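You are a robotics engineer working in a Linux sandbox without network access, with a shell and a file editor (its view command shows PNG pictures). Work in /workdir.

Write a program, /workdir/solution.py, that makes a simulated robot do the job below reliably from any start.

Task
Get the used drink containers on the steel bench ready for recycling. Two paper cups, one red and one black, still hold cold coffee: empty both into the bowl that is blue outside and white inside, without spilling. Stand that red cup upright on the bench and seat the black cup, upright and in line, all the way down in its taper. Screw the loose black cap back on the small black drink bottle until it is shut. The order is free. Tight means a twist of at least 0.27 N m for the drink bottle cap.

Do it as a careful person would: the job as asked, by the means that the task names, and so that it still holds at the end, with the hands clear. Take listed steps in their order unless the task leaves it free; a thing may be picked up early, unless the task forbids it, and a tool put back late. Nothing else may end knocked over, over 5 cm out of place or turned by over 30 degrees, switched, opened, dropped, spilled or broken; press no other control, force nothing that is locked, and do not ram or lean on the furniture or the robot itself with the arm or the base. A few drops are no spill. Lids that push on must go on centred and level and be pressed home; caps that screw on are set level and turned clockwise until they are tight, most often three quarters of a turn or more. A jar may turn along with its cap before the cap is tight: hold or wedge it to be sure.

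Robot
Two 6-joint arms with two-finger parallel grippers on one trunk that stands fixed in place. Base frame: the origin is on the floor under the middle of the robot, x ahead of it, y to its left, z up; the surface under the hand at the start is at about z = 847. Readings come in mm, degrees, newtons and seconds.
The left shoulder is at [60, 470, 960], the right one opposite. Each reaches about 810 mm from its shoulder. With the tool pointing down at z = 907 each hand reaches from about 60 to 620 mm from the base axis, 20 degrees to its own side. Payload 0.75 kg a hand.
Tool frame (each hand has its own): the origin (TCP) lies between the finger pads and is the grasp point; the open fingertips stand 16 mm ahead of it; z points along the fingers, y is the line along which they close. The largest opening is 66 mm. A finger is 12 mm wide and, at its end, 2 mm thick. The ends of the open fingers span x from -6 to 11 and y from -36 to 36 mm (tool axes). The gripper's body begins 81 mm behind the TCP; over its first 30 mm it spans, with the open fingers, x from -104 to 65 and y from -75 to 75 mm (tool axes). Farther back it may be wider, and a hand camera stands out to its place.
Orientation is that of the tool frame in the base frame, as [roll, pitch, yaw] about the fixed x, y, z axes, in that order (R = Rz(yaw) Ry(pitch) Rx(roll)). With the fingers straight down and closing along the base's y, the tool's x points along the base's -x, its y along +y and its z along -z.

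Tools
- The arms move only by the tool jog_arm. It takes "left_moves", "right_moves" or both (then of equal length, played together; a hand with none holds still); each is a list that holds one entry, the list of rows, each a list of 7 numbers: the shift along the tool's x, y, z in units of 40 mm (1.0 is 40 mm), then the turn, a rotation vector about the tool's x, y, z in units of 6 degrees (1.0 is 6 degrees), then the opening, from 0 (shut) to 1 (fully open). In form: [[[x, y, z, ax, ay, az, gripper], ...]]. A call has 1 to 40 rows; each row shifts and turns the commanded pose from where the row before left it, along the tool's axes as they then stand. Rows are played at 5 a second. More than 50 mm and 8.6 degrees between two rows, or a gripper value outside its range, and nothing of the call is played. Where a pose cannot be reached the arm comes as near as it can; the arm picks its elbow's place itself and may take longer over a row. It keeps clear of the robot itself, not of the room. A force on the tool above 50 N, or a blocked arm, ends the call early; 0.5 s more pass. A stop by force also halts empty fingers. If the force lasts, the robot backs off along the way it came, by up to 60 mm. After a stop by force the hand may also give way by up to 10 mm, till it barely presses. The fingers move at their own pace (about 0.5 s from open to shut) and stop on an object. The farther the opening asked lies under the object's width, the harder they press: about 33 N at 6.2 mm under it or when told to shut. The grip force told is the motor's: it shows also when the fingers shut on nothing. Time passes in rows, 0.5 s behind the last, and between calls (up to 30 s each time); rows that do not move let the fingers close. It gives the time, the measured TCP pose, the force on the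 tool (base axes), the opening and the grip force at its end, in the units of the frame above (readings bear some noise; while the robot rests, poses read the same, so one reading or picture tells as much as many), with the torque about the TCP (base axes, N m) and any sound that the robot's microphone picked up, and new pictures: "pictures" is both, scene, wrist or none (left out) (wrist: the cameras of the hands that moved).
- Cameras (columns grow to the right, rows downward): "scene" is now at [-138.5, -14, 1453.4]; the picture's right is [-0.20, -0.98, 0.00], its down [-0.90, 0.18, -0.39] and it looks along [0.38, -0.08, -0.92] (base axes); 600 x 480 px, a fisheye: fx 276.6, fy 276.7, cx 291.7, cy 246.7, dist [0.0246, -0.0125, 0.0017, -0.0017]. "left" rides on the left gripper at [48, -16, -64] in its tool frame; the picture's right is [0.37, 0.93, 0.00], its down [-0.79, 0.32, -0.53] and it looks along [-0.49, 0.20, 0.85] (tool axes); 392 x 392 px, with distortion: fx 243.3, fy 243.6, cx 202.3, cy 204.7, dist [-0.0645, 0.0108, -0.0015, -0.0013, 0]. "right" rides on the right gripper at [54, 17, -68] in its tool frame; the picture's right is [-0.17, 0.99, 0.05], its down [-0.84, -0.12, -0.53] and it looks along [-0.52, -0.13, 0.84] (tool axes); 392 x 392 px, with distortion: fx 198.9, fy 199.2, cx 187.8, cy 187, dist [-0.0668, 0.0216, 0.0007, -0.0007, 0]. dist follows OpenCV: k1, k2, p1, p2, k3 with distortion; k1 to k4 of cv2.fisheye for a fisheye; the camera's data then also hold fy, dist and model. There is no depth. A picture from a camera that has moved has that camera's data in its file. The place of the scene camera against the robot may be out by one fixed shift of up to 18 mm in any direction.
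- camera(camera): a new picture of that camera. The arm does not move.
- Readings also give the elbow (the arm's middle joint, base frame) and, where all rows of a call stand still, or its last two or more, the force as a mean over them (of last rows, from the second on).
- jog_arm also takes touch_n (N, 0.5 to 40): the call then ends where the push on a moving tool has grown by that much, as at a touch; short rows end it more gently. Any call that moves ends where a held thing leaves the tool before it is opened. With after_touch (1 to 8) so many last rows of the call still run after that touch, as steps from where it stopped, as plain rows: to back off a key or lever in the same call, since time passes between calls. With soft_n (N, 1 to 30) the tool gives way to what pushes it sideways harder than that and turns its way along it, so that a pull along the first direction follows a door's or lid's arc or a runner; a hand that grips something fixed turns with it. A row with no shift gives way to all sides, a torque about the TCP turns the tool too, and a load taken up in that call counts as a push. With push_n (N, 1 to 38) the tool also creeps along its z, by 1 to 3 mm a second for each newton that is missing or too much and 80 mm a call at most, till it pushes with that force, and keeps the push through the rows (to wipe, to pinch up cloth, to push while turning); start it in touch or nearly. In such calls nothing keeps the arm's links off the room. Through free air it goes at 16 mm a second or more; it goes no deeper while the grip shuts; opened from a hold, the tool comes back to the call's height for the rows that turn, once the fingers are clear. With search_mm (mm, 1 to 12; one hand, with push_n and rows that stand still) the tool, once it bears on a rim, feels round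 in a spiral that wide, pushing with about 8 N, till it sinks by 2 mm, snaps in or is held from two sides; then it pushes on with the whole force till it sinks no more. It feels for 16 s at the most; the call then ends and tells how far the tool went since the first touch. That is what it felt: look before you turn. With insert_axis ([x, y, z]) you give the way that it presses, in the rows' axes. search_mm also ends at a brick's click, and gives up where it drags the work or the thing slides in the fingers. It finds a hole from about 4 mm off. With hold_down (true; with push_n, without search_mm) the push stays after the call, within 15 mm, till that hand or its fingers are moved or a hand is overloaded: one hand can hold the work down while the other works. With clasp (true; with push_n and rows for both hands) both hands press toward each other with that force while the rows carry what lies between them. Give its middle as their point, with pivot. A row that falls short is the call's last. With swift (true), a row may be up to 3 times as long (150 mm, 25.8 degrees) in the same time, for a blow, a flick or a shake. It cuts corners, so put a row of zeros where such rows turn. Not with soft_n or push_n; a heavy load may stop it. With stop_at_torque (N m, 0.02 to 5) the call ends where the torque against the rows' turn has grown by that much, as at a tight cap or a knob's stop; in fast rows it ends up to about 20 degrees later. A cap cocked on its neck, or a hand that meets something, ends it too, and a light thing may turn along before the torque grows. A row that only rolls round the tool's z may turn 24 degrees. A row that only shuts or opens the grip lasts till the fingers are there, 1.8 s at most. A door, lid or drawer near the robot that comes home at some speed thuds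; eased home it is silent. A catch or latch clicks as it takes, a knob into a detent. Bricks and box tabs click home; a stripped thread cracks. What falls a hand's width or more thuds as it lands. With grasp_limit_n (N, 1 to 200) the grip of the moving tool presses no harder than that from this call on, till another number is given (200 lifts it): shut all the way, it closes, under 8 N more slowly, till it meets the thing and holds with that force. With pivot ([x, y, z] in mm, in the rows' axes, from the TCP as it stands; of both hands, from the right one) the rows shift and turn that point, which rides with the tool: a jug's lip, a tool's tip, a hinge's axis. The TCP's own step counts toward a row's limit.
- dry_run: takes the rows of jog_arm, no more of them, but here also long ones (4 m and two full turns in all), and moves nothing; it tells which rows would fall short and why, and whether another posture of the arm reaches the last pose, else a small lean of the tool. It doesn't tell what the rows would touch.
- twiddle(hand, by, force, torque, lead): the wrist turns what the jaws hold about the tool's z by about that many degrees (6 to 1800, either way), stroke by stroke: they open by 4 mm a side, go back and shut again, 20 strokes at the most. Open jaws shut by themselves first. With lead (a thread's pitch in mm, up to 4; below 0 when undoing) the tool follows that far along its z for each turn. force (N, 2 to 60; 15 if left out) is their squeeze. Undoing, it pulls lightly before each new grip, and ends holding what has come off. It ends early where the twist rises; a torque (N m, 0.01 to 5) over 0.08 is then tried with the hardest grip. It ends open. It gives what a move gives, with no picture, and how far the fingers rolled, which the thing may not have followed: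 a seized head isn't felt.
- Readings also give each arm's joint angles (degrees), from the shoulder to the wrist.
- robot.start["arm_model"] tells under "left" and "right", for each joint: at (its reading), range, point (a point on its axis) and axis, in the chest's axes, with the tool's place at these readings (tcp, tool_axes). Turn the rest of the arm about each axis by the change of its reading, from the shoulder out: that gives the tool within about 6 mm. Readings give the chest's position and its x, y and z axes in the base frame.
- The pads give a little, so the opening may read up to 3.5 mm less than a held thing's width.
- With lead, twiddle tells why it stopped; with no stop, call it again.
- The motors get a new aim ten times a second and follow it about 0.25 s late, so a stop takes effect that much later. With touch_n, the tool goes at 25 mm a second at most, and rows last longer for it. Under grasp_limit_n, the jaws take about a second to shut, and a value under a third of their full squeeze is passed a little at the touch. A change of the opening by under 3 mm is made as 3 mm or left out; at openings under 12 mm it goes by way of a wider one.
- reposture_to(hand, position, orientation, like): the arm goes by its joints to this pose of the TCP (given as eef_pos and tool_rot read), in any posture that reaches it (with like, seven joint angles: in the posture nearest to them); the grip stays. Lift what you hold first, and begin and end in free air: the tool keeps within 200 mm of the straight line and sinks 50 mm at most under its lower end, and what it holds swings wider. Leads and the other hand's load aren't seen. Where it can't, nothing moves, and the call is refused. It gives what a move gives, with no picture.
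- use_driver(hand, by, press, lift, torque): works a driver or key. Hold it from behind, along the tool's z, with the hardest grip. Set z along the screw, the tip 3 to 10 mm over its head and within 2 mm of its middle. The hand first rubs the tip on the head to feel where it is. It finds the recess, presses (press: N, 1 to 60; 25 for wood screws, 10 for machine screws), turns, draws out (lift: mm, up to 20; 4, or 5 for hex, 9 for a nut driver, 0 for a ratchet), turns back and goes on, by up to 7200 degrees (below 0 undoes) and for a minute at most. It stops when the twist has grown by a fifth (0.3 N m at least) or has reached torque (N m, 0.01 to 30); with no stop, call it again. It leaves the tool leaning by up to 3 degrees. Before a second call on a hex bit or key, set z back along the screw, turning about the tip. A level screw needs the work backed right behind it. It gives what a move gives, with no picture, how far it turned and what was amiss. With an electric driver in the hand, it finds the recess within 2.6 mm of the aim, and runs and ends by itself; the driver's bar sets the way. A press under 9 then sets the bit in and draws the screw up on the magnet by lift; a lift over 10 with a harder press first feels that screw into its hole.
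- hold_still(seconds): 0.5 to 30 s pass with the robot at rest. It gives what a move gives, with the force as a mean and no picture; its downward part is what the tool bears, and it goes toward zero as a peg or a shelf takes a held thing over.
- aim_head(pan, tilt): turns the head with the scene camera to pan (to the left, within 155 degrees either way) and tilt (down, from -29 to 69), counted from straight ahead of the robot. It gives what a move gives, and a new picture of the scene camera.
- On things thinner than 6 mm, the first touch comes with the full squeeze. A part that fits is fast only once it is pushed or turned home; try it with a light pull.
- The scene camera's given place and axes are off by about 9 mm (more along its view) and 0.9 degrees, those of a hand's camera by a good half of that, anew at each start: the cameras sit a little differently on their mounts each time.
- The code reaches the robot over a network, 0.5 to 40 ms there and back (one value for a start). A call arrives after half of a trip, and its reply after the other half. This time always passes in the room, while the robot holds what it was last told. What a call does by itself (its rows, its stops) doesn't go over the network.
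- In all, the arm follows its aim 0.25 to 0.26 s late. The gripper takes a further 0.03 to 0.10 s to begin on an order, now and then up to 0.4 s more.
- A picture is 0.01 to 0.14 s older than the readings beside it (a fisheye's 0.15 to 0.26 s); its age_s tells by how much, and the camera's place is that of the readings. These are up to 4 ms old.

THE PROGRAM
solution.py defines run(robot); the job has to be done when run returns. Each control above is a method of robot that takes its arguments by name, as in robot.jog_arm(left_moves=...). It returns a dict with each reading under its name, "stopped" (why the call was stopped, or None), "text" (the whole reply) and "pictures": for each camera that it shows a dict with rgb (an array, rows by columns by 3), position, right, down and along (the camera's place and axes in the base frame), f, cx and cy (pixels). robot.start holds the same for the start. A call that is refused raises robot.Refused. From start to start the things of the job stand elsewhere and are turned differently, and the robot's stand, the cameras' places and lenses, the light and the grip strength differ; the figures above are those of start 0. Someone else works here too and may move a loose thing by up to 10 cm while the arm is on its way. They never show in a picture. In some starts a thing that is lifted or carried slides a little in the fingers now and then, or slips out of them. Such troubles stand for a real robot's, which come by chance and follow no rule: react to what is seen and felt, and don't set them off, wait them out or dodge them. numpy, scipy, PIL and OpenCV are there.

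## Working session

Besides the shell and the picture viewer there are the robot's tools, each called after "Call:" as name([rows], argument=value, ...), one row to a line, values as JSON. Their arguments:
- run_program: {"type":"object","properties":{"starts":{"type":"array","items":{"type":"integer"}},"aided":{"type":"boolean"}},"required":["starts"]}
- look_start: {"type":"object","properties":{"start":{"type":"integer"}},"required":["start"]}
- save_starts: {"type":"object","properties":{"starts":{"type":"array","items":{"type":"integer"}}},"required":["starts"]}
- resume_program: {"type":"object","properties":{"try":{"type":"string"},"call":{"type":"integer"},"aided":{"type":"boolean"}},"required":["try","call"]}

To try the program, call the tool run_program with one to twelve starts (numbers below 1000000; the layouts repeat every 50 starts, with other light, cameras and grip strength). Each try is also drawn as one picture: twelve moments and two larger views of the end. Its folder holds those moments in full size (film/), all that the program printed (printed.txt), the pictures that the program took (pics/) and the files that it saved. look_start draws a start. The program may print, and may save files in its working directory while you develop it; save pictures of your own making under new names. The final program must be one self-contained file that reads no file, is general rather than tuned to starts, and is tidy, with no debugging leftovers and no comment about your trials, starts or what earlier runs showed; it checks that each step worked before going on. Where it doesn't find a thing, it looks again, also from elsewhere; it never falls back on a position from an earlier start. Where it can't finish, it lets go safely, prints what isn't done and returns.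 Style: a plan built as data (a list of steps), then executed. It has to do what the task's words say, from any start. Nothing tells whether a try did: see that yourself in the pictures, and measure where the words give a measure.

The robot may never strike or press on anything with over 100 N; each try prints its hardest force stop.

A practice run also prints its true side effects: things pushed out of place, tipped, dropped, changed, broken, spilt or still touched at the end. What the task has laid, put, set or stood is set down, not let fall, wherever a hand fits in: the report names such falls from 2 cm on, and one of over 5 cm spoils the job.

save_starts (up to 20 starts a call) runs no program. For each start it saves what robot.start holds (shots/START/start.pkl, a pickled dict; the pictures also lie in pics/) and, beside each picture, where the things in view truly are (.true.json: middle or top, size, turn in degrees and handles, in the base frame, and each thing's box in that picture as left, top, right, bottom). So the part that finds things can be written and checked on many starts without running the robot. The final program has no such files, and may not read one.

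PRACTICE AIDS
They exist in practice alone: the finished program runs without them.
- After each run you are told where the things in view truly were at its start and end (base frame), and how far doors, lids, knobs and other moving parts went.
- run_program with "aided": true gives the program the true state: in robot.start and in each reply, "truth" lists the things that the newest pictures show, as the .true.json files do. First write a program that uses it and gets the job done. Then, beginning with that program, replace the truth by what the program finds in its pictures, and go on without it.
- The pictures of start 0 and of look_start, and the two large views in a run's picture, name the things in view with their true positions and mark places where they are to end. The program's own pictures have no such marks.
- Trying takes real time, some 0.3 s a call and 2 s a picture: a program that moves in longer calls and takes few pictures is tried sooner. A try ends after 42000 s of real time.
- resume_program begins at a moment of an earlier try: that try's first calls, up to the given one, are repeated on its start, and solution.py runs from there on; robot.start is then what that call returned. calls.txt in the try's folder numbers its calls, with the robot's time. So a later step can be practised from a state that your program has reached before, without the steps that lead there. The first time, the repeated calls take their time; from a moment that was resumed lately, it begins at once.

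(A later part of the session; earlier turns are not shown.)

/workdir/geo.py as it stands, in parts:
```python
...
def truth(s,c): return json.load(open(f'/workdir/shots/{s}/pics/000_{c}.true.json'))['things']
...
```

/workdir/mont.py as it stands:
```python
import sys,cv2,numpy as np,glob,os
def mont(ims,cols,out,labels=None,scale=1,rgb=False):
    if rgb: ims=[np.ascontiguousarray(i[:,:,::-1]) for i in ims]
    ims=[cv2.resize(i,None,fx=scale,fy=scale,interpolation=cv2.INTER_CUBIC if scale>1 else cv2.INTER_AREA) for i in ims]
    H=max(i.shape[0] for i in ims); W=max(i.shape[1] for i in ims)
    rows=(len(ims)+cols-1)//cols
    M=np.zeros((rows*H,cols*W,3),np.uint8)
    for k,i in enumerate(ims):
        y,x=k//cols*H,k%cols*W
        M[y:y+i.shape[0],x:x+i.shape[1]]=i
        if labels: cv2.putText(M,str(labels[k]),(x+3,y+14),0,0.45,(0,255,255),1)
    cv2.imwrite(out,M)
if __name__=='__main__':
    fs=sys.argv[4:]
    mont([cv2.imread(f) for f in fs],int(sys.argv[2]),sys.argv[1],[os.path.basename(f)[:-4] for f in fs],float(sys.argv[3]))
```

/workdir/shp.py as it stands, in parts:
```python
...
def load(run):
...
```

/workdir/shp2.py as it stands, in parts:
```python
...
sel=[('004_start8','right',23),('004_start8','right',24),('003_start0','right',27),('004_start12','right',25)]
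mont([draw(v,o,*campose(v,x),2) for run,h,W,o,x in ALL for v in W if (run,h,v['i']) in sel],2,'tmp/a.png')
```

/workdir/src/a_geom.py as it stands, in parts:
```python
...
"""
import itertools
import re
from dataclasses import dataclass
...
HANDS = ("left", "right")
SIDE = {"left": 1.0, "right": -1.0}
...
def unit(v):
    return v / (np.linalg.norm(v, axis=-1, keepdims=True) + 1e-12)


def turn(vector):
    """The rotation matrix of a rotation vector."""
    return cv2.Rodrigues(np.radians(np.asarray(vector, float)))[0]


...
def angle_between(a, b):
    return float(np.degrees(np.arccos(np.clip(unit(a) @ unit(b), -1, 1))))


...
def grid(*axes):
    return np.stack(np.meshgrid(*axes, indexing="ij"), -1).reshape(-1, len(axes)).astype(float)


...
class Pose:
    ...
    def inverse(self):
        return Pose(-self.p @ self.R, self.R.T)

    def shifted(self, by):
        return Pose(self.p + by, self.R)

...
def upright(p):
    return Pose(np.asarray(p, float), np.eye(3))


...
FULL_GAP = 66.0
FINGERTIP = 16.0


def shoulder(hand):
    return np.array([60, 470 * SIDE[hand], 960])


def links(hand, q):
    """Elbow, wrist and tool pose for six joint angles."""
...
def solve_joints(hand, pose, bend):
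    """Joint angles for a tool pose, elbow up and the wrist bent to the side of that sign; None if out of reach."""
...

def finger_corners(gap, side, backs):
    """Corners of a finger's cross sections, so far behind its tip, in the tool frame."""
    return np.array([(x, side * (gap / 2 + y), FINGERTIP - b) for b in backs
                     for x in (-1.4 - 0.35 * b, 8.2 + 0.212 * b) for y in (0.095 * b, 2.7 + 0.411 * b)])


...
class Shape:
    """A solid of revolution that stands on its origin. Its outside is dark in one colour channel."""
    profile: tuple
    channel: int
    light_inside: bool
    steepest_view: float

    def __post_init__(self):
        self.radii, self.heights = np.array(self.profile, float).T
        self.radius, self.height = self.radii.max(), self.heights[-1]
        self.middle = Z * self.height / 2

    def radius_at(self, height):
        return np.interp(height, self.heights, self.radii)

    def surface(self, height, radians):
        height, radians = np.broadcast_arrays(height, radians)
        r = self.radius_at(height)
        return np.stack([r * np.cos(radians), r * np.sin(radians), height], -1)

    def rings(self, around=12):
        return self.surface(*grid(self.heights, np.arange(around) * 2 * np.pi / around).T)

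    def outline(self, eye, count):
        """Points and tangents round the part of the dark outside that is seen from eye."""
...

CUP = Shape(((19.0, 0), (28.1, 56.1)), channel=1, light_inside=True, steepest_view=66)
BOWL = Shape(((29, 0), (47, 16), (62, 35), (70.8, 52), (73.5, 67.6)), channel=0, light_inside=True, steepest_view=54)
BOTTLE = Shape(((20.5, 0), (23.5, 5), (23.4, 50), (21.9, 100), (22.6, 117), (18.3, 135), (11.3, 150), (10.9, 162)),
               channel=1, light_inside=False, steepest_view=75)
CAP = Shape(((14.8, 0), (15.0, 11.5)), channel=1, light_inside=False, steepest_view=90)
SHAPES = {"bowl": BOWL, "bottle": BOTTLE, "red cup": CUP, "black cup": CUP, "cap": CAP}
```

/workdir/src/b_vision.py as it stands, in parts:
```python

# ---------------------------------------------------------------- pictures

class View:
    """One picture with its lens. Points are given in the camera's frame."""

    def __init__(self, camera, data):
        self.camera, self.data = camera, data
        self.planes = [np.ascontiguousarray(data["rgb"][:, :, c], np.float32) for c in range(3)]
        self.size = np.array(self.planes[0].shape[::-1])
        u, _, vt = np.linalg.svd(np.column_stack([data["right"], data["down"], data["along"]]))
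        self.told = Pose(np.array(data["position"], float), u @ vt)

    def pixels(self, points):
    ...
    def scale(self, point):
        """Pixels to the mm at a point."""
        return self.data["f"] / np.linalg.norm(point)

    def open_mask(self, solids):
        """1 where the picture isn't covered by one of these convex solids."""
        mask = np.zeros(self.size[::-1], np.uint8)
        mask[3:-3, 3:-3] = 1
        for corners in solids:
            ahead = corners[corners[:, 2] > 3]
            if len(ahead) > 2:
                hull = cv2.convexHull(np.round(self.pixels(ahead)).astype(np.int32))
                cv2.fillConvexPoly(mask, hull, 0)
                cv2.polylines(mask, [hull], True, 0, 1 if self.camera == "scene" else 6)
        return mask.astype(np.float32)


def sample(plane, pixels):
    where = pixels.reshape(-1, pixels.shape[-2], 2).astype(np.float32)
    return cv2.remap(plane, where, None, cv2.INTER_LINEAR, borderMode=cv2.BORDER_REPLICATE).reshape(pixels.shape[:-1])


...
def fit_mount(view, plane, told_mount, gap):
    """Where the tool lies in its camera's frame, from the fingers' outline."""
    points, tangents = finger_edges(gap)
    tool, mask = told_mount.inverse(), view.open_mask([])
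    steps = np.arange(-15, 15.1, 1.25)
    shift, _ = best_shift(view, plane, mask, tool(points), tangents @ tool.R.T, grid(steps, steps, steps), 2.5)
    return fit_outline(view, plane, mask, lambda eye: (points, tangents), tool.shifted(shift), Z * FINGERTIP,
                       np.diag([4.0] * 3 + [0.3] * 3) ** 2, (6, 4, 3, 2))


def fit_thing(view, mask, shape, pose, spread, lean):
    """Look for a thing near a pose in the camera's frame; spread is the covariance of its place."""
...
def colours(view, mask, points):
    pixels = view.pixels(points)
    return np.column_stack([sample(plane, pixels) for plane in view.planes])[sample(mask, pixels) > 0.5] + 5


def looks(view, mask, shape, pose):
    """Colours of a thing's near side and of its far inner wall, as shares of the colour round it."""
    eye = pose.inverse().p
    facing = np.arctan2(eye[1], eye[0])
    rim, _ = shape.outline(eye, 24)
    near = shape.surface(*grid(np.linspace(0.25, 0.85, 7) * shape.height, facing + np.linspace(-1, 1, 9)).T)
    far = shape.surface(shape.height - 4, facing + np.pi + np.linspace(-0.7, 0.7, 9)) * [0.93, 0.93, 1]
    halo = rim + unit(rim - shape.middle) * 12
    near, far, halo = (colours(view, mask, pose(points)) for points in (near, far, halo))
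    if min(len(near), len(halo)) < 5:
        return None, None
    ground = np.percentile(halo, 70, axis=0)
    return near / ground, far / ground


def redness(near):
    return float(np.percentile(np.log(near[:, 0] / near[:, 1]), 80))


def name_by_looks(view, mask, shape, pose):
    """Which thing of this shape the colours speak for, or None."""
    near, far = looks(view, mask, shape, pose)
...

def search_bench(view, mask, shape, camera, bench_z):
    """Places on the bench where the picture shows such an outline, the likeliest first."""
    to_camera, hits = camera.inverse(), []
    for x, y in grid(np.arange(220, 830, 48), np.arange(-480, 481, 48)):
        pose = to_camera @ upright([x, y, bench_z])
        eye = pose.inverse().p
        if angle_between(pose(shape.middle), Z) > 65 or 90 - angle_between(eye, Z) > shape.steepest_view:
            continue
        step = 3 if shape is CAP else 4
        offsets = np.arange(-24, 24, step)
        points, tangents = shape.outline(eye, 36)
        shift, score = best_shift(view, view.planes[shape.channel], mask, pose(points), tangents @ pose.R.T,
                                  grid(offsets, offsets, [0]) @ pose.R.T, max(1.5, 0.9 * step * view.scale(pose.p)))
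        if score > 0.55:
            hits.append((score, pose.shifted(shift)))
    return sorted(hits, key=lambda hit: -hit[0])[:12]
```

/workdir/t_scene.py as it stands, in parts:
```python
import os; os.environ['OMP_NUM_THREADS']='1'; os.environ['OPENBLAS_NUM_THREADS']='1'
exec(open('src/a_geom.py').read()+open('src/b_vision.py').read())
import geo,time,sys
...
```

```bash
cd /workdir && python3 - <<'E'
s=open('src/a_geom.py').read()
s=s.replace('''def finger_corners(gap, side, backs):''','''def arm_balls(hand, elbow, wrist, tool, gap):
    """Balls (x, y, z, radius) that fill an arm; the first FINGER_BALLS of them are the fingers."""
    own = [(3, side * (gap / 2 + 2 + 0.25 * back), FINGERTIP - back, 3.5 + 0.22 * back)
           for side in (-1, 1) for back in (5, 15, 28, 45, 65)]
    own += [(x, y, z, 22) for x, y, z in grid((-14, 14), (-55, -28, 0, 28, 55), (-101, -130))]
    own += [(50, -16 * SIDE[hand], -80, 23), (-48, 0, -108, 32), (-76, 0, -108, 32), (0, 0, -165, 40)]
    own = np.array(own)
    limbs = np.vstack([np.linspace(wrist, elbow, 8), np.linspace(elbow, shoulder(hand), 8)])
    return np.vstack([np.column_stack([tool(own[:, :3]), own[:, 3]]), np.column_stack([limbs, np.full(16, 36)])])


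def finger_corners(gap, side, backs):''').replace("FINGERTIP = 16.0\n","FINGERTIP = 16.0\nFINGER_BALLS = 10\n").replace("import itertools\n","import copy\nimport itertools\n")
open('src/a_geom.py','w').write(s)
s=open('src/b_vision.py').read()
s=s.replace('''    def open_mask(self, solids):
        """1 where the picture isn't covered by one of these convex solids."""
        mask = np.zeros(self.size[::-1], np.uint8)
        mask[3:-3, 3:-3] = 1
''','''    def open_mask(self, solids=(), balls=()):
        """1 where the picture isn't covered by one of these convex solids and balls."""
        mask = np.zeros(self.size[::-1], np.uint8)
        mask[3:-3, 3:-3] = 1
        for centre, radius in balls:
            if angle_between(centre, Z) < 70:
                cv2.circle(mask, self.pixels(centre).astype(int).tolist(), int(radius * self.scale(centre)), 0, -1)
''').replace("view.open_mask([])","view.open_mask()").replace('''    def __init__(self, camera, data):
        self.camera, self.data = camera, data
''','''    def __init__(self, camera, data, readings):
        self.camera, self.data, self.readings = camera, data, readings
''').replace("One picture with its lens.","One picture with its lens and the arms' readings.")
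a=s.index("def looks("); b=s.index("def search_bench")
s=s[:a]+'''def looks(view, mask, shape, pose):
    """Whether the colours suit a thing of this shape, and how red its near side is."""
    eye = pose.inverse().p
    facing = np.arctan2(eye[1], eye[0])
    lowest = 0.6 if shape is BOWL else 0.25
    near = shape.surface(*grid(np.linspace(lowest, 0.85, 7) * shape.height, facing + np.linspace(-0.9, 0.9, 9)).T)
    far = shape.surface(shape.height - 4, facing + np.pi + np.linspace(-0.7, 0.7, 9)) * [0.93, 0.93, 1]
    rim, _ = shape.outline(eye, 24)
    near, far, halo = (colours(view, mask, pose(p)) for p in (near, far, rim + unit(rim - shape.middle) * 12))
    if min(len(near), len(halo)) < 5:
        return False, 0.0
    ground = np.percentile(halo, 70, axis=0)
    near, far = near / ground, far / ground
    dark = np.percentile(near[:, shape.channel], 35 if shape.light_inside else 60) < 0.62
    from_above = shape.light_inside and len(far) and eye[2] - shape.height > 0.3 * np.linalg.norm(eye)
    lined = not from_above or np.median(far) > 0.6
    blue = np.percentile(np.log(near[:, 2] / near[:, 0]), 65) > 0.45
    return dark and lined and blue == (shape is BOWL), float(np.percentile(np.log(near[:, 0] / near[:, 1]), 80))


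'''+s[b:]
s=s.replace('''            hits.append((score, pose.shifted(shift)))
    return sorted(hits, key=lambda hit: -hit[0])[:12]''','''            hits.append((score, camera(pose.p + shift)))
    return [place for _, place in sorted(hits, key=lambda hit: -hit[0])[:12]]''')
open('src/b_vision.py','w').write(s)
E
cat > src/c_world.py <<'E'


# ---------------------------------------------------------------- what is known

@dataclass
class Reading:
    pose: Pose
    joints: np.ndarray
    gap: float
    force: np.ndarray


def read_arms(reply):
    def read(hand):
        roll, pitch, yaw = reply[f"{hand}_tool_rot"]
        pose = Pose(np.array(reply[f"{hand}_eef_pos"]), turn(Z * yaw) @ turn(Y * pitch) @ turn(X * roll))
        return Reading(pose, np.delete(reply[f"{hand}_joint angles"], 2), reply[f"{hand}_finger_gap"],
                       np.array(reply[f"{hand}_contact_force"]))

    return {hand: read(hand) for hand in HANDS}


SLACK = np.array([0.18, 0.2, 0.2, 0.3, 0.3, 0.3])
DOUBTS = {"scene": [10] * 3 + [0.8] * 3, "bench": [8], **{name: [0, 0] for name in SHAPES},
          **{(hand, "joints"): [0.45] * 3 + [2.6] * 3 for hand in HANDS},
          **{(hand, "shift"): [9, 7, 5] for hand in HANDS},
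          **{(hand, "slack"): SLACK for hand in HANDS}}
NOMINAL_BENCH = 850.0
FAIR_AGREEMENT = 0.55


class World:
    """A Kalman filter over the errors of the scene camera and the arms, the bench's height and the things' places.

    An arm is off by a fixed angle in each joint, a fixed shift, and some slack that changes as it moves.
    """

    def __init__(self, readings):
        ends = np.cumsum([len(doubt) for doubt in DOUBTS.values()])
        self.part = {key: slice(end - len(doubt), end) for (key, doubt), end in zip(DOUBTS.items(), ends)}
        self.P = np.diag(np.concatenate(list(DOUBTS.values())) ** 2.0)
        self.x = np.zeros(len(self.P))
        self.x[self.part["bench"]] = NOMINAL_BENCH
        self.readings, self.mounts, self.held = readings, {}, {}
        self.shapes, self.standing, self.redness = dict(SHAPES), [], {name: [] for name in SHAPES}

    @property
    def bench(self):
        return self.x[self.part["bench"]][0]

    def place(self, name, x=None):
        x = self.x if x is None else x
        return np.r_[x[self.part[name]], x[self.part["bench"]]]

    def errors(self, hand, x=None):
        """By how much an arm's joints and its place are truly off their readings."""
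        x = self.x if x is None else x
        return x[self.part[hand, "joints"]] + x[self.part[hand, "slack"]], x[self.part[hand, "shift"]]

    def tool(self, hand, readings=None, x=None):
        reading = (readings or self.readings)[hand]
        offsets, shift = self.errors(hand, x)
        told, true = links(hand, reading.joints)[2], links(hand, reading.joints + offsets)[2]
        return (true @ told.inverse() @ reading.pose).shifted(shift)

    def joints_for(self, hand, pose, bend):
        """The joint readings at which the tool truly has this pose, or None."""
        offsets, shift = self.errors(hand)
        q = solve_joints(hand, pose.shifted(-shift), bend)
        return None if q is None else q - offsets

    def balls(self, hand, q, gap):
        offsets, shift = self.errors(hand)
        return arm_balls(hand, *links(hand, q + offsets), gap) + np.r_[shift, 0]

    def camera(self, view, x=None):
        if view.camera in HANDS:
            return self.tool(view.camera, view.readings, x) @ self.mounts[view.camera]
        error = (self.x if x is None else x)[self.part["scene"]]
        return view.told @ Pose(error[:3], turn(error[3:]))

    def fade(self, key, kept, doubt):
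        """Keep only a share of what is known about a part of the state."""
        part = self.part[key]
        self.x[part] *= kept
        self.P[part] *= kept
        self.P[:, part] *= kept
        self.P[part, part] += (1 - kept ** 2) * np.diag(np.square(doubt))

    def follow(self, readings):
        for hand in HANDS:
            moved = np.abs(readings[hand].joints - self.readings[hand].joints).max()
            self.fade((hand, "slack"), np.exp(-np.sqrt(moved / 40)), SLACK)
        self.readings = readings

    def put(self, name, place, doubt):
        self.fade(name, 0, [doubt] * 2)
        self.x[self.part[name]] = place[:2]
        self.standing = [other for other in SHAPES if other == name or other in self.standing]

    def forget(self, name):
        self.standing = [other for other in self.standing if other != name]

    def mask(self, view, name=None, point=None):
        """The part of a picture in which nothing else hides what lies as far off as that point."""
        to_camera = self.camera(view).inverse()
        depth = np.inf if point is None else np.linalg.norm(to_camera(point))
        things = [(other, upright(self.place(other))) for other in self.standing]
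        things += [(other, self.tool(hand, view.readings) @ grip) for hand, (other, grip) in self.held.items()]
        solids = [to_camera(pose(self.shapes[other].rings())) for other, pose in things
                  if other != name and np.linalg.norm(to_camera(pose(self.shapes[other].middle))) < depth]
        balls = []
        for hand, reading in view.readings.items():
            tool = to_camera @ self.tool(hand, view.readings)
            solids += [tool(finger_corners(reading.gap, side, (0, 30, 50, 60, 70))) for side in (-1, 1)]
            if hand != view.camera:
                body = self.balls(hand, reading.joints, reading.gap)[FINGER_BALLS:]
                balls += [(c, r) for c, r in zip(to_camera(body[:, :3]), body[:, 3])]
        return view.open_mask(solids, balls)

    def sight(self, view, name):
        """Learn from a standing thing in a picture. Gives over 0 if it is seen, under 0 if missed, 0 if hidden."""
        shape = self.shapes[name]

        def expected(x):
            return self.camera(view, x).inverse() @ upright(self.place(name, x))

        def offset(other):
            return np.r_[other(shape.middle) - pose(shape.middle), np.degrees(np.cross(pose.axis, other.axis))]

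        pose = expected(self.x)
        eye, middle = pose.inverse().p, pose(shape.middle)
        if angle_between(middle, Z) > 60 or 90 - angle_between(eye, Z) > shape.steepest_view:
            return 0.0
        mask = self.mask(view, name, self.place(name) + shape.middle)
        if sample(mask, view.pixels(pose(shape.outline(eye, 40)[0]))).mean() < 0.45:
            return 0.0
        J = np.column_stack([offset(expected(self.x + 0.01 * e)) / 0.01 for e in np.eye(len(self.x))])
        spread = J @ self.P @ J.T
        fit = fit_thing(view, mask, shape, pose, spread[:3, :3], 5.0)
        suits, red = looks(view, mask, shape, fit.pose)
        noise = fit.covariance + np.diag([0.5 ** 2 + (0.002 * np.linalg.norm(middle)) ** 2] * 3 + [1.5 ** 2] * 3)
        noise[:3, :3] += 0.02 ** 2 * np.outer(middle, middle)
        weight, miss = np.linalg.inv(spread + noise), offset(fit.pose)
        trace("sight", view, name, shape, fit, pose, mask, suits, red, miss, miss @ weight @ miss)  # DEV
        if not suits or fit.agreement < FAIR_AGREEMENT or fit.seen < 0.35 or miss @ weight @ miss > 25:
            return -0.2
        gain = self.P @ J.T @ weight
        self.x, self.P = self.x + gain @ miss, self.P - gain @ J @ self.P
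        self.P = (self.P + self.P.T) / 2
        self.redness[name].append(red)
        return (fit.agreement - FAIR_AGREEMENT + 0.05) * fit.seen

    def study(self, view):
        return {name: self.sight(view, name) for name in self.standing}

    def find(self, name, views):
        """Search the pictures for a thing, and put it where they bear it out best."""
        self.forget(name)
        shape, best, tried = self.shapes[name], (0.1, None), []
        for view in views:
            for place in search_bench(view, self.mask(view), shape, self.camera(view), self.bench):
                room = [np.linalg.norm(place - self.place(other)) - self.shapes[other].radii[0] - shape.radii[0]
                        for other in self.standing]
                if not 0 <= min(room, default=0) < 400 or any(np.linalg.norm(place - p) < 12 for p in tried):
                    continue
                tried.append(place)
                trial = copy.deepcopy(self)
                trial.put(name, place, 12.0)
                trial.redness[name] = []
                merit = sum(trial.sight(v, name) for v in sorted(views, key=lambda v: v is not view))
                trace("candidate", name, place, merit, trial.redness[name])  # DEV
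                if merit > best[0]:
                    best = merit, trial
        if best[1]:
            vars(self).update(vars(best[1]))
        return name in self.standing

    def sort_cups(self):
        """Give the redder cup the name of the red one."""
        if np.mean(self.redness["red cup"]) < np.mean(self.redness["black cup"]):
            for table in (self.part, self.redness):
                table["red cup"], table["black cup"] = table["black cup"], table["red cup"]

    def learn_mount(self, hand, views):
        """Find where a hand's camera sits, from pictures of the open fingers before changing grounds."""
        view = views[-1]
        told = view.readings[hand].pose.inverse() @ view.told
        fit = fit_mount(view, np.mean([v.planes[1] for v in views], axis=0), told, view.readings[hand].gap)
        trace("mount", hand, fit.agreement, fit.pose.inverse().p - told.p)  # DEV
        self.mounts[hand] = fit.pose.inverse() if fit.agreement > FAIR_AGREEMENT else told
E
cat > dev.py <<'E'
import os; os.environ['OMP_NUM_THREADS']='1'; os.environ['OPENBLAS_NUM_THREADS']='1'
import glob,pickle,sys,time,geo
from mont import mont
exec(''.join(open(f).read() for f in sorted(glob.glob('/workdir/src/*.py'))))
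np.set_printoptions(precision=1,suppress=True,linewidth=200,floatmode='fixed')
EV=[]
def trace(*a): EV.append(a)
def true_places(T):
    o={}
    for t in T:
        n={'used paper cup':'black cup' if 'red cup' in o else 'red cup','used bowl':'bowl','empty drink bottle':'bottle','drink bottle cap':'cap'}.get(t['name'])
        if n: o[n]=np.array(t['centre'],float)-Z*SHAPES[n].height/2
    return o
def draw(view,items,mask=None,k=2):
    im=cv2.resize(view.data['rgb'],None,fx=k,fy=k,interpolation=cv2.INTER_CUBIC)
    if mask is not None: im[cv2.resize(mask,None,fx=k,fy=k)<.5,2]|=96
    for shape,pose,c in items:
        for p in view.pixels(pose(shape.outline(pose.inverse().p,60)[0])): cv2.circle(im,((p+.5)*k-.5).round().astype(int).tolist(),1,c,-1)
    return im
E
cat > t_world.py <<'E'
from dev import *
def job(s):
    EV.clear(); t0=time.time()
    L=pickle.load(open(f'runs/005_start{s}/log.pkl','rb')); T=true_places(geo.truth(s,'scene'))
    w=World(read_arms(L[1])); V=[View(k,p,read_arms(d)) for d in L for k,p in d['pictures'].items()]
    for h in HANDS: w.learn_mount(h,[v for v in V if v.camera==h])
    out=f'== {s} '+' '.join(f'{e[2]:.2f}{e[3]}' for e in EV)+'\n'
    for n in SHAPES: w.find(n,[V[3]])
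    out+=' cand '+' '.join(f'{e[1][:3]}{"" if min(np.linalg.norm(e[2]-t) for t in T.values())<40 else "F"}{e[3]:.2f}' for e in EV if e[0]=='candidate' and e[3]>0)+'\n'
    for v in V[4:]+[v for v in V[:3] if v.camera!='scene']:
        w.follow(v.readings); EV.clear(); w.study(v)
        out+=' '+v.camera[0]+':'+','.join(f'{e[2][:3]}{"" if e[7] else "!"}{e[4].agreement*100:.0f}/{e[10]:.0f}' for e in EV)
    for n in SHAPES:
        if n not in w.standing: out+=f' refind {n} {w.find(n,V[3:])}'
    w.sort_cups()
    E=np.array([w.place(n)-T[n] for n in w.standing if n in T]); out+=f'\n err mean {E.mean(0)} rest {np.linalg.norm(E-E.mean(0),axis=1)} red {np.mean(w.redness["red cup"]):.2f} {np.mean(w.redness["black cup"]):.2f} t {time.time()-t0:.0f}'
    return out
from multiprocessing import Pool
for o in Pool(2).imap(job,(2,3,4,6,9,22,32,36)): print(o)
E
python3 t_world.py
```

```text
== 2 1.00[  2.0   1.7 -14.1] 1.00[-3.0 -2.2 -0.3]
 cand bot0.50 bot0.50 red0.27 bla0.36 cap0.50 capF0.39 capF0.24 capF0.17 capF0.09
 l:bot96/1,red82/1,bla98/0,cap100/1 l:red82/1,bla95/0,cap100/0 r:bot93/5,red88/2,bla91/0,cap86/0 r:bot91/2,red95/0,bla93/0,cap91/1 r:bot100/0,cap100/1 l:red!83/0 refind bowl False
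 err mean [ 3.4  6.6 -4.6] rest [3.4 1.3 3.0 0.9] red 0.51 0.03 t 2
== 3 1.00[3.6 4.8 1.1] 1.00[-0.4 -2.2 -5.0]
 cand botF0.31 bot0.31 red0.36 red0.35 redF0.12 bla0.35 blaF0.12 cap0.50 capF0.26 capF0.40 capF0.30 capF0.37 capF0.37 capF0.34 capF0.30 capF0.27 capF0.27
 l:bot76/6,red!29/6 l:bot52/8,red28/5,bla55/24,cap!100/12 r:bot96/4,red82/5,cap100/1 r:bot97/4,red85/2,bla95/3,cap100/1 r: l:red60/17 refind bowl False
 err mean [15.8  6.5 -3.1] rest [6.8 2.1 4.5 2.4] red 0.38 0.04 t 3
== 4 1.00[-5.7  5.4  1.1] 1.00[ 0.9 -0.5  2.1]
 cand bot0.50 bot0.50 bot0.45 red0.25 red0.27 bla0.25 cap0.50 capF0.24 capF0.10
 l:bot60/9,red98/42,bla82/9,cap!39/10 l:bot58/6,bla81/28,cap!0/4 r:bla86/7,cap91/2 r:bla90/6,cap100/1 r:bot95/3,bla72/1,cap100/1 l: refind bowl False
 err mean [15.7 -1.3 -2.4] rest [1.9 0.9 2.9 0.6] red 0.16 0.02 t 2
== 6 1.00[ 1.0  0.1 -0.9] 1.00[ 2.3 -1.2 -7.6]
 cand bot0.45 red0.39 red0.32 bla0.34 blaF0.15 capF0.47 capF0.25 capF0.27
 l:red66/2,bla79/4 l:bot98/6,bla74/4,cap!74/35 r:bot88/2,bla82/7,cap!56/11 r:bot95/1,red94/2,bla80/2 r: l: refind bowl False
 err mean [59.5 41.4 -0.5] rest [ 76.4  75.2  76.2 227.7] red 0.37 0.04 t 2
== 9 1.00[  1.4   4.1 -11.2] 1.00[-5.8 -1.0 -2.1]
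 cand bot0.44 botF0.47 bot0.44 red0.40 bla0.40 cap0.50 capF0.26 capF0.17
 l:bot96/10,red88/2,bla85/3,cap100/0 l:bot100/3,red86/1,bla91/1,cap100/1 r:red90/3,bla94/3,cap100/3 r:red91/1,cap100/0 r:bot94/5,bla92/1,cap100/1 l:red82/1,bla84/2 refind bowl False
 err mean [22.2  3.7 -3.5] rest [10.0  4.3  6.5  1.1] red 0.55 0.03 t 2
== 22 1.00[ 4.9 -3.0 -7.7] 1.00[0.2 0.9 4.6]
 cand bot0.46 bot0.45 red0.34 red0.35 redF0.32 bla0.37 capF0.41 capF0.11 capF0.24 capF0.17
 l:bot95/1,cap82/20 l:bot96/9,red88/24,bla91/6,cap!2/1 r:bot74/6,bla91/3 r:red21/10,cap82/27 r:bot95/30,bla91/1,cap!60/15 l: refind bowl False
 err mean [95.4 22.5  0.8] rest [ 99.8  99.1  99.4 298.4] red 0.28 0.05 t 3
== 32 1.00[-2.5  0.3  2.0] 1.00[0.2 6.1 4.0]
 cand bot0.45 red0.32 bla0.36 cap0.50 capF0.27 capF0.35
 l:red93/1,bla92/2 l:red95/1,bla92/1,cap98/0 r:bot52/4,red88/1,bla95/4,cap100/1 r:red91/0,cap100/1 r:bot84/0,red79/1,cap100/0 l: refind bowl False
 err mean [-7.5 -2.4 -0.8] rest [0.7 1.0 1.1 0.5] red 0.33 0.03 t 2
== 36 1.00[-2.2  3.8  0.9] 1.00[3.9 4.6 5.1]
 cand bot0.47 botF0.50 redF0.27 blaF0.36 blaF0.16 capF0.50 capF0.21
 l:bot82/7,red87/8,cap100/2 l:red88/2,bla89/2,cap100/0 r:red68/6,bla91/2,cap100/1 r:red79/1,bla97/1,cap100/1 r:bot95/5,red79/2,cap100/0 l:bla94/1 refind bowl False
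 err mean [-24.1  17.4   3.0] rest [5.4 1.8 4.9 1.0] red 0.24 0.05 t 2
```

```bash
cd /workdir && python3 - <<'E'
from dev import *
ims=[];lab=[]
for s in (2,3,4,6,9,22,32,36):
    EV.clear()
    L=pickle.load(open(f'runs/005_start{s}/log.pkl','rb')); T=true_places(geo.truth(s,'scene'))
    w=World(read_arms(L[1])); V=[View(k,p,read_arms(d)) for d in L for k,p in d['pictures'].items()]
    w.find('bowl',[V[3]]); n=len(EV)
    w.put('bowl',T['bowl'],12); w.sight(V[3],'bowl')
    e=EV[-1]; im=draw(e[1],[(BOWL,e[4].pose,(255,0,0))],None,5); c=(e[1].pixels(e[4].pose(BOWL.middle))*5).astype(int)
    ims.append(im[c[1]-170:c[1]+170,c[0]-190:c[0]+190]); lab.append(f'{s} n{n} {e[7]} {e[4].agreement:.2f}')
mont(ims,4,'tmp/a.png',lab,rgb=True)
E
```

```text
(no output)
```

View /workdir/tmp/a.png

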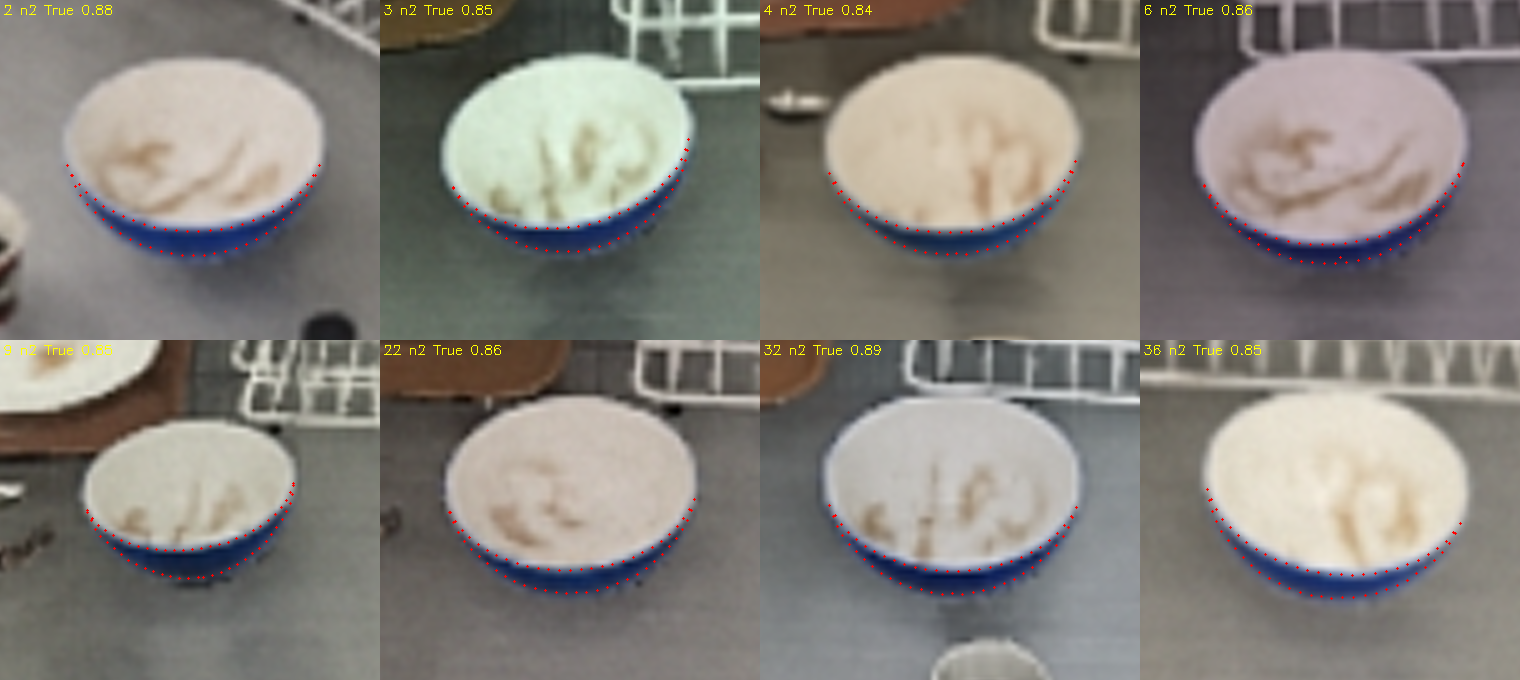

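```bash
cd /workdir && python3 - <<'E'
from dev import *
for s in (2,3,4,6,9,22,32,36):
    EV.clear()
    L=pickle.load(open(f'runs/005_start{s}/log.pkl','rb')); T=true_places(geo.truth(s,'scene'))
    w=World(read_arms(L[1])); V=[View(k,p,read_arms(d)) for d in L for k,p in d['pictures'].items()]
    w.find('bowl',[V[3]]); e=EV[0]; print(s,EV[1][2]-T['bowl'],EV[1][3],e[7],e[4].agreement,e[4].seen,e[9],e[10].round(1),np.sqrt(np.diag(e[4].covariance)))
E
```

```text
2 [14.0  7.0 -9.2] -0.2 False 0.875 1.0 [ -0.6  -8.8 -41.2   4.4  -0.6   0.7] 6.3 [ 1.5  1.6 11.3  1.3  3.6  3.7]
3 [31.0 25.0 -9.2] -0.2 False 0.8625 1.0 [  6.4  -7.1 -47.3   3.4  -0.1   0.1] 5.3 [ 2.5  1.9 11.8  1.3  2.7  1.8]
4 [12.0 -4.0  5.8] -0.2 False 0.8375 1.0 [-0.7 -4.7  2.6  3.2  0.0 -0.0] 2.1 [ 1.6  2.3 12.5  1.5  3.7  3.7]
6 [  9.0 -15.0  -6.2] -0.2 False 0.8625 1.0 [  2.2 -12.3 -44.2   4.1   0.1  -0.1] 4.8 [ 1.8  3.2 12.1  1.8  3.7  3.8]
9 [ 15.0  12.0 -10.2] -0.2 False 0.7625 1.0 [ -0.3  -3.7 -13.3   0.1   0.3  -0.4] 0.4 [ 2.6  1.2 16.4  1.5  3.8  3.4]
22 [-11.0  -1.0  -7.2] -0.2 False 0.8625 1.0 [  1.2  -8.3 -31.2   2.2  -0.6   0.7] 2.5 [ 1.7  2.1 11.2  1.3  3.7  3.6]
32 [-7.0 -4.0 -8.2] -0.2 False 0.8875 1.0 [ -1.1  -8.5 -29.6   2.9   0.4  -0.4] 3.1 [ 1.5  1.9 10.5  1.3  3.7  3.7]
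36 [-17.0  24.0   6.8] -0.2 False 0.85 1.0 [ -0.9  -7.1 -13.7   3.0   0.5  -0.6] 2.2 [ 2.1  2.1 11.3  1.3  3.7  3.7]
```

```bash
cd /workdir && python3 - <<'E'
s=open('src/a_geom.py').read()
s=s.replace('''    steepest_view: float

''','''    steepest_view: float
    vagueness: float = 1.0

''').replace('''BOWL = Shape(((29, 0), (47, 16), (62, 35), (70.8, 52), (73.5, 67.6)), channel=0, light_inside=True, steepest_view=54)''','''BOWL = Shape(((29, 0), (47, 16), (62, 35), (70.8, 52), (73.5, 67.6)),
             channel=0, light_inside=True, steepest_view=54, vagueness=3.0)''').replace("channel=0","channel=RED").replace("channel=1","channel=GREEN").replace('CUP = Shape','RED, GREEN, BLUE = range(3)\nCUP = Shape')
open('src/a_geom.py','w').write(s)
s=open('src/b_vision.py').read()
s=s.replace("    lowest = 0.6 if shape is BOWL else 0.25\n","    bowl = shape.channel == RED\n    lowest = 0.6 if bowl else 0.25\n").replace("(shape is BOWL)","bowl").replace("near[:, 2] / near[:, 0]","near[:, BLUE] / near[:, RED]").replace("near[:, 0] / near[:, 1]","near[:, RED] / near[:, GREEN]").replace("3 if shape is CAP else 4","3 if shape.radius < 20 else 4")
open('src/b_vision.py','w').write(s)
s=open('t_world.py').read()
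s=s.replace("        out+=' '+v.camera[0]","        IM.append(draw(v,[(e[3],e[4].pose,(255,0,0)) for e in EV]+[(e[3],e[5],(0,255,0)) for e in EV],None,1.3))\n        out+=' '+v.camera[0]").replace("EV.clear(); t0","IM=[]; EV.clear(); t0").replace("    return out","    mont(IM[:4],4,f'tmp/w{s}.png',rgb=True)\n    return out")
open('t_world.py','w').write(s)
E
python3 t_world.py | grep -v cand; python3 mont.py tmp/a.png 1 1 tmp/w3.png tmp/w4.png
```

```text
== 2 1.00[  2.0   1.7 -14.1] 1.00[-3.0 -2.2 -0.3]
 l:bow94/8,bot96/5,red98/1,bla82/0,cap100/1 l:bow81/7,red95/5,bla81/4,cap100/6 r:bow93/2,bot95/2,red90/6,bla88/1,cap86/1 r:bow88/3,bot91/3,red92/5,bla95/1,cap91/0 r:bow94/1,bot100/1,cap100/1 l:bla!82/0
 err mean [-1.6  7.1 -4.2] rest [0.8 4.4 1.4 4.0 1.5] red 0.52 0.03 t 2
== 3 1.00[3.6 4.8 1.1] 1.00[-0.4 -2.2 -5.0]
 l:bow!86/8,bot86/3,red82/1,cap98/1 l:bow!86/12,bot90/3,red87/1,bla76/3 r:bow90/16,bot98/1,red84/2,cap100/3 r:bow80/4,bot94/9,red86/4,bla95/4,cap100/0 r: l:bow!74/4,red68/1
 err mean [14.9 10.2 -3.4] rest [5.0 1.5 1.9 2.4 1.4] red 0.38 0.04 t 2
== 4 1.00[-5.7  5.4  1.1] 1.00[ 0.9 -0.5  2.1]
 l:bow90/8,bot86/2,red96/1,bla85/3,cap100/0 l:bow92/6,bot85/1,bla86/1,cap100/0 r:bow91/8,bot88/4,bla86/2,cap92/2 r:bow88/4,bla90/1,cap94/1 r:bot96/1,bla72/1,cap100/0 l:
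 err mean [ 8.8  2.2 -2.8] rest [4.1 3.6 2.9 3.0 1.3] red 0.44 0.02 t 1
== 6 1.00[ 1.0  0.1 -0.9] 1.00[ 2.3 -1.2 -7.6]
 l:bow92/6 l:bow92/6,bot96/5 r:bow85/4,bot91/5,cap!55/4 r:bot94/2,red96/4,cap!92/21 r: l:cap92/14 refind black cup True
 err mean [86.2 28.3 -0.4] rest [104.2 103.9 102.2  99.6 409.8] red 0.37 0.04 t 2
== 9 1.00[  1.4   4.1 -11.2] 1.00[-5.8 -1.0 -2.1]
 l:bot96/8,red85/2,bla88/1,cap100/0 l:bot100/3,red91/1,bla86/1,cap100/0 r:bow85/7,red95/1,bla91/1,cap100/0 r:bow89/2,bla91/1,cap99/0 r:bot94/4,red92/1,cap100/1 l:bow91/5,red84/0,bla82/2
 err mean [19.7  3.8 -2.5] rest [ 4.3 10.7  4.8  6.5  2.3] red 0.54 0.03 t 1
== 22 1.00[ 4.9 -3.0 -7.7] 1.00[0.2 0.9 4.6]
 l:bow98/2,bot95/2,cap!58/13 l:bow97/6,bot96/2,red90/1,bla88/1 r:bow90/4,bot95/2,red91/4 r:bow81/5,bot96/2,red100/11,bla72/1,cap!99/25 r:bot98/0,red93/1,cap!65/1 l:red91/2
 err mean [75.1 15.5 -1.0] rest [ 82.9  83.1  82.4  82.4 330.6] red 0.28 0.04 t 2
== 32 1.00[-2.5  0.3  2.0] 1.00[0.2 6.1 4.0]
 l:bow98/2,red92/5,bla93/2 l:bow86/5,red92/1,bla94/1,cap96/2 r:bow94/3,bot88/6,red95/4,bla88/3,cap100/1 r:bow80/6,bla91/4,cap100/2 r:bot81/1,bla79/0,cap100/0 l:
 err mean [-14.4   0.9  -1.2] rest [0.9 1.5 0.5 2.9 1.6] red 0.33 0.03 t 1
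== 36 1.00[-2.2  3.8  0.9] 1.00[3.9 4.6 5.1]
 l:bow82/12,bot67/7,bla85/2,cap100/6 l:bow84/1,bot100/5,red89/3,bla88/1,cap100/1 r:bow91/2,red91/0,bla68/2,cap100/3 r:bow90/3,red97/0,bla79/1,cap100/2 r:bow80/2,bot95/5,bla79/0,cap100/0 l:red94/1
 err mean [-13.6  13.2   1.3] rest [0.4 2.3 1.1 1.6 0.6] red 0.24 0.05 t 2
```

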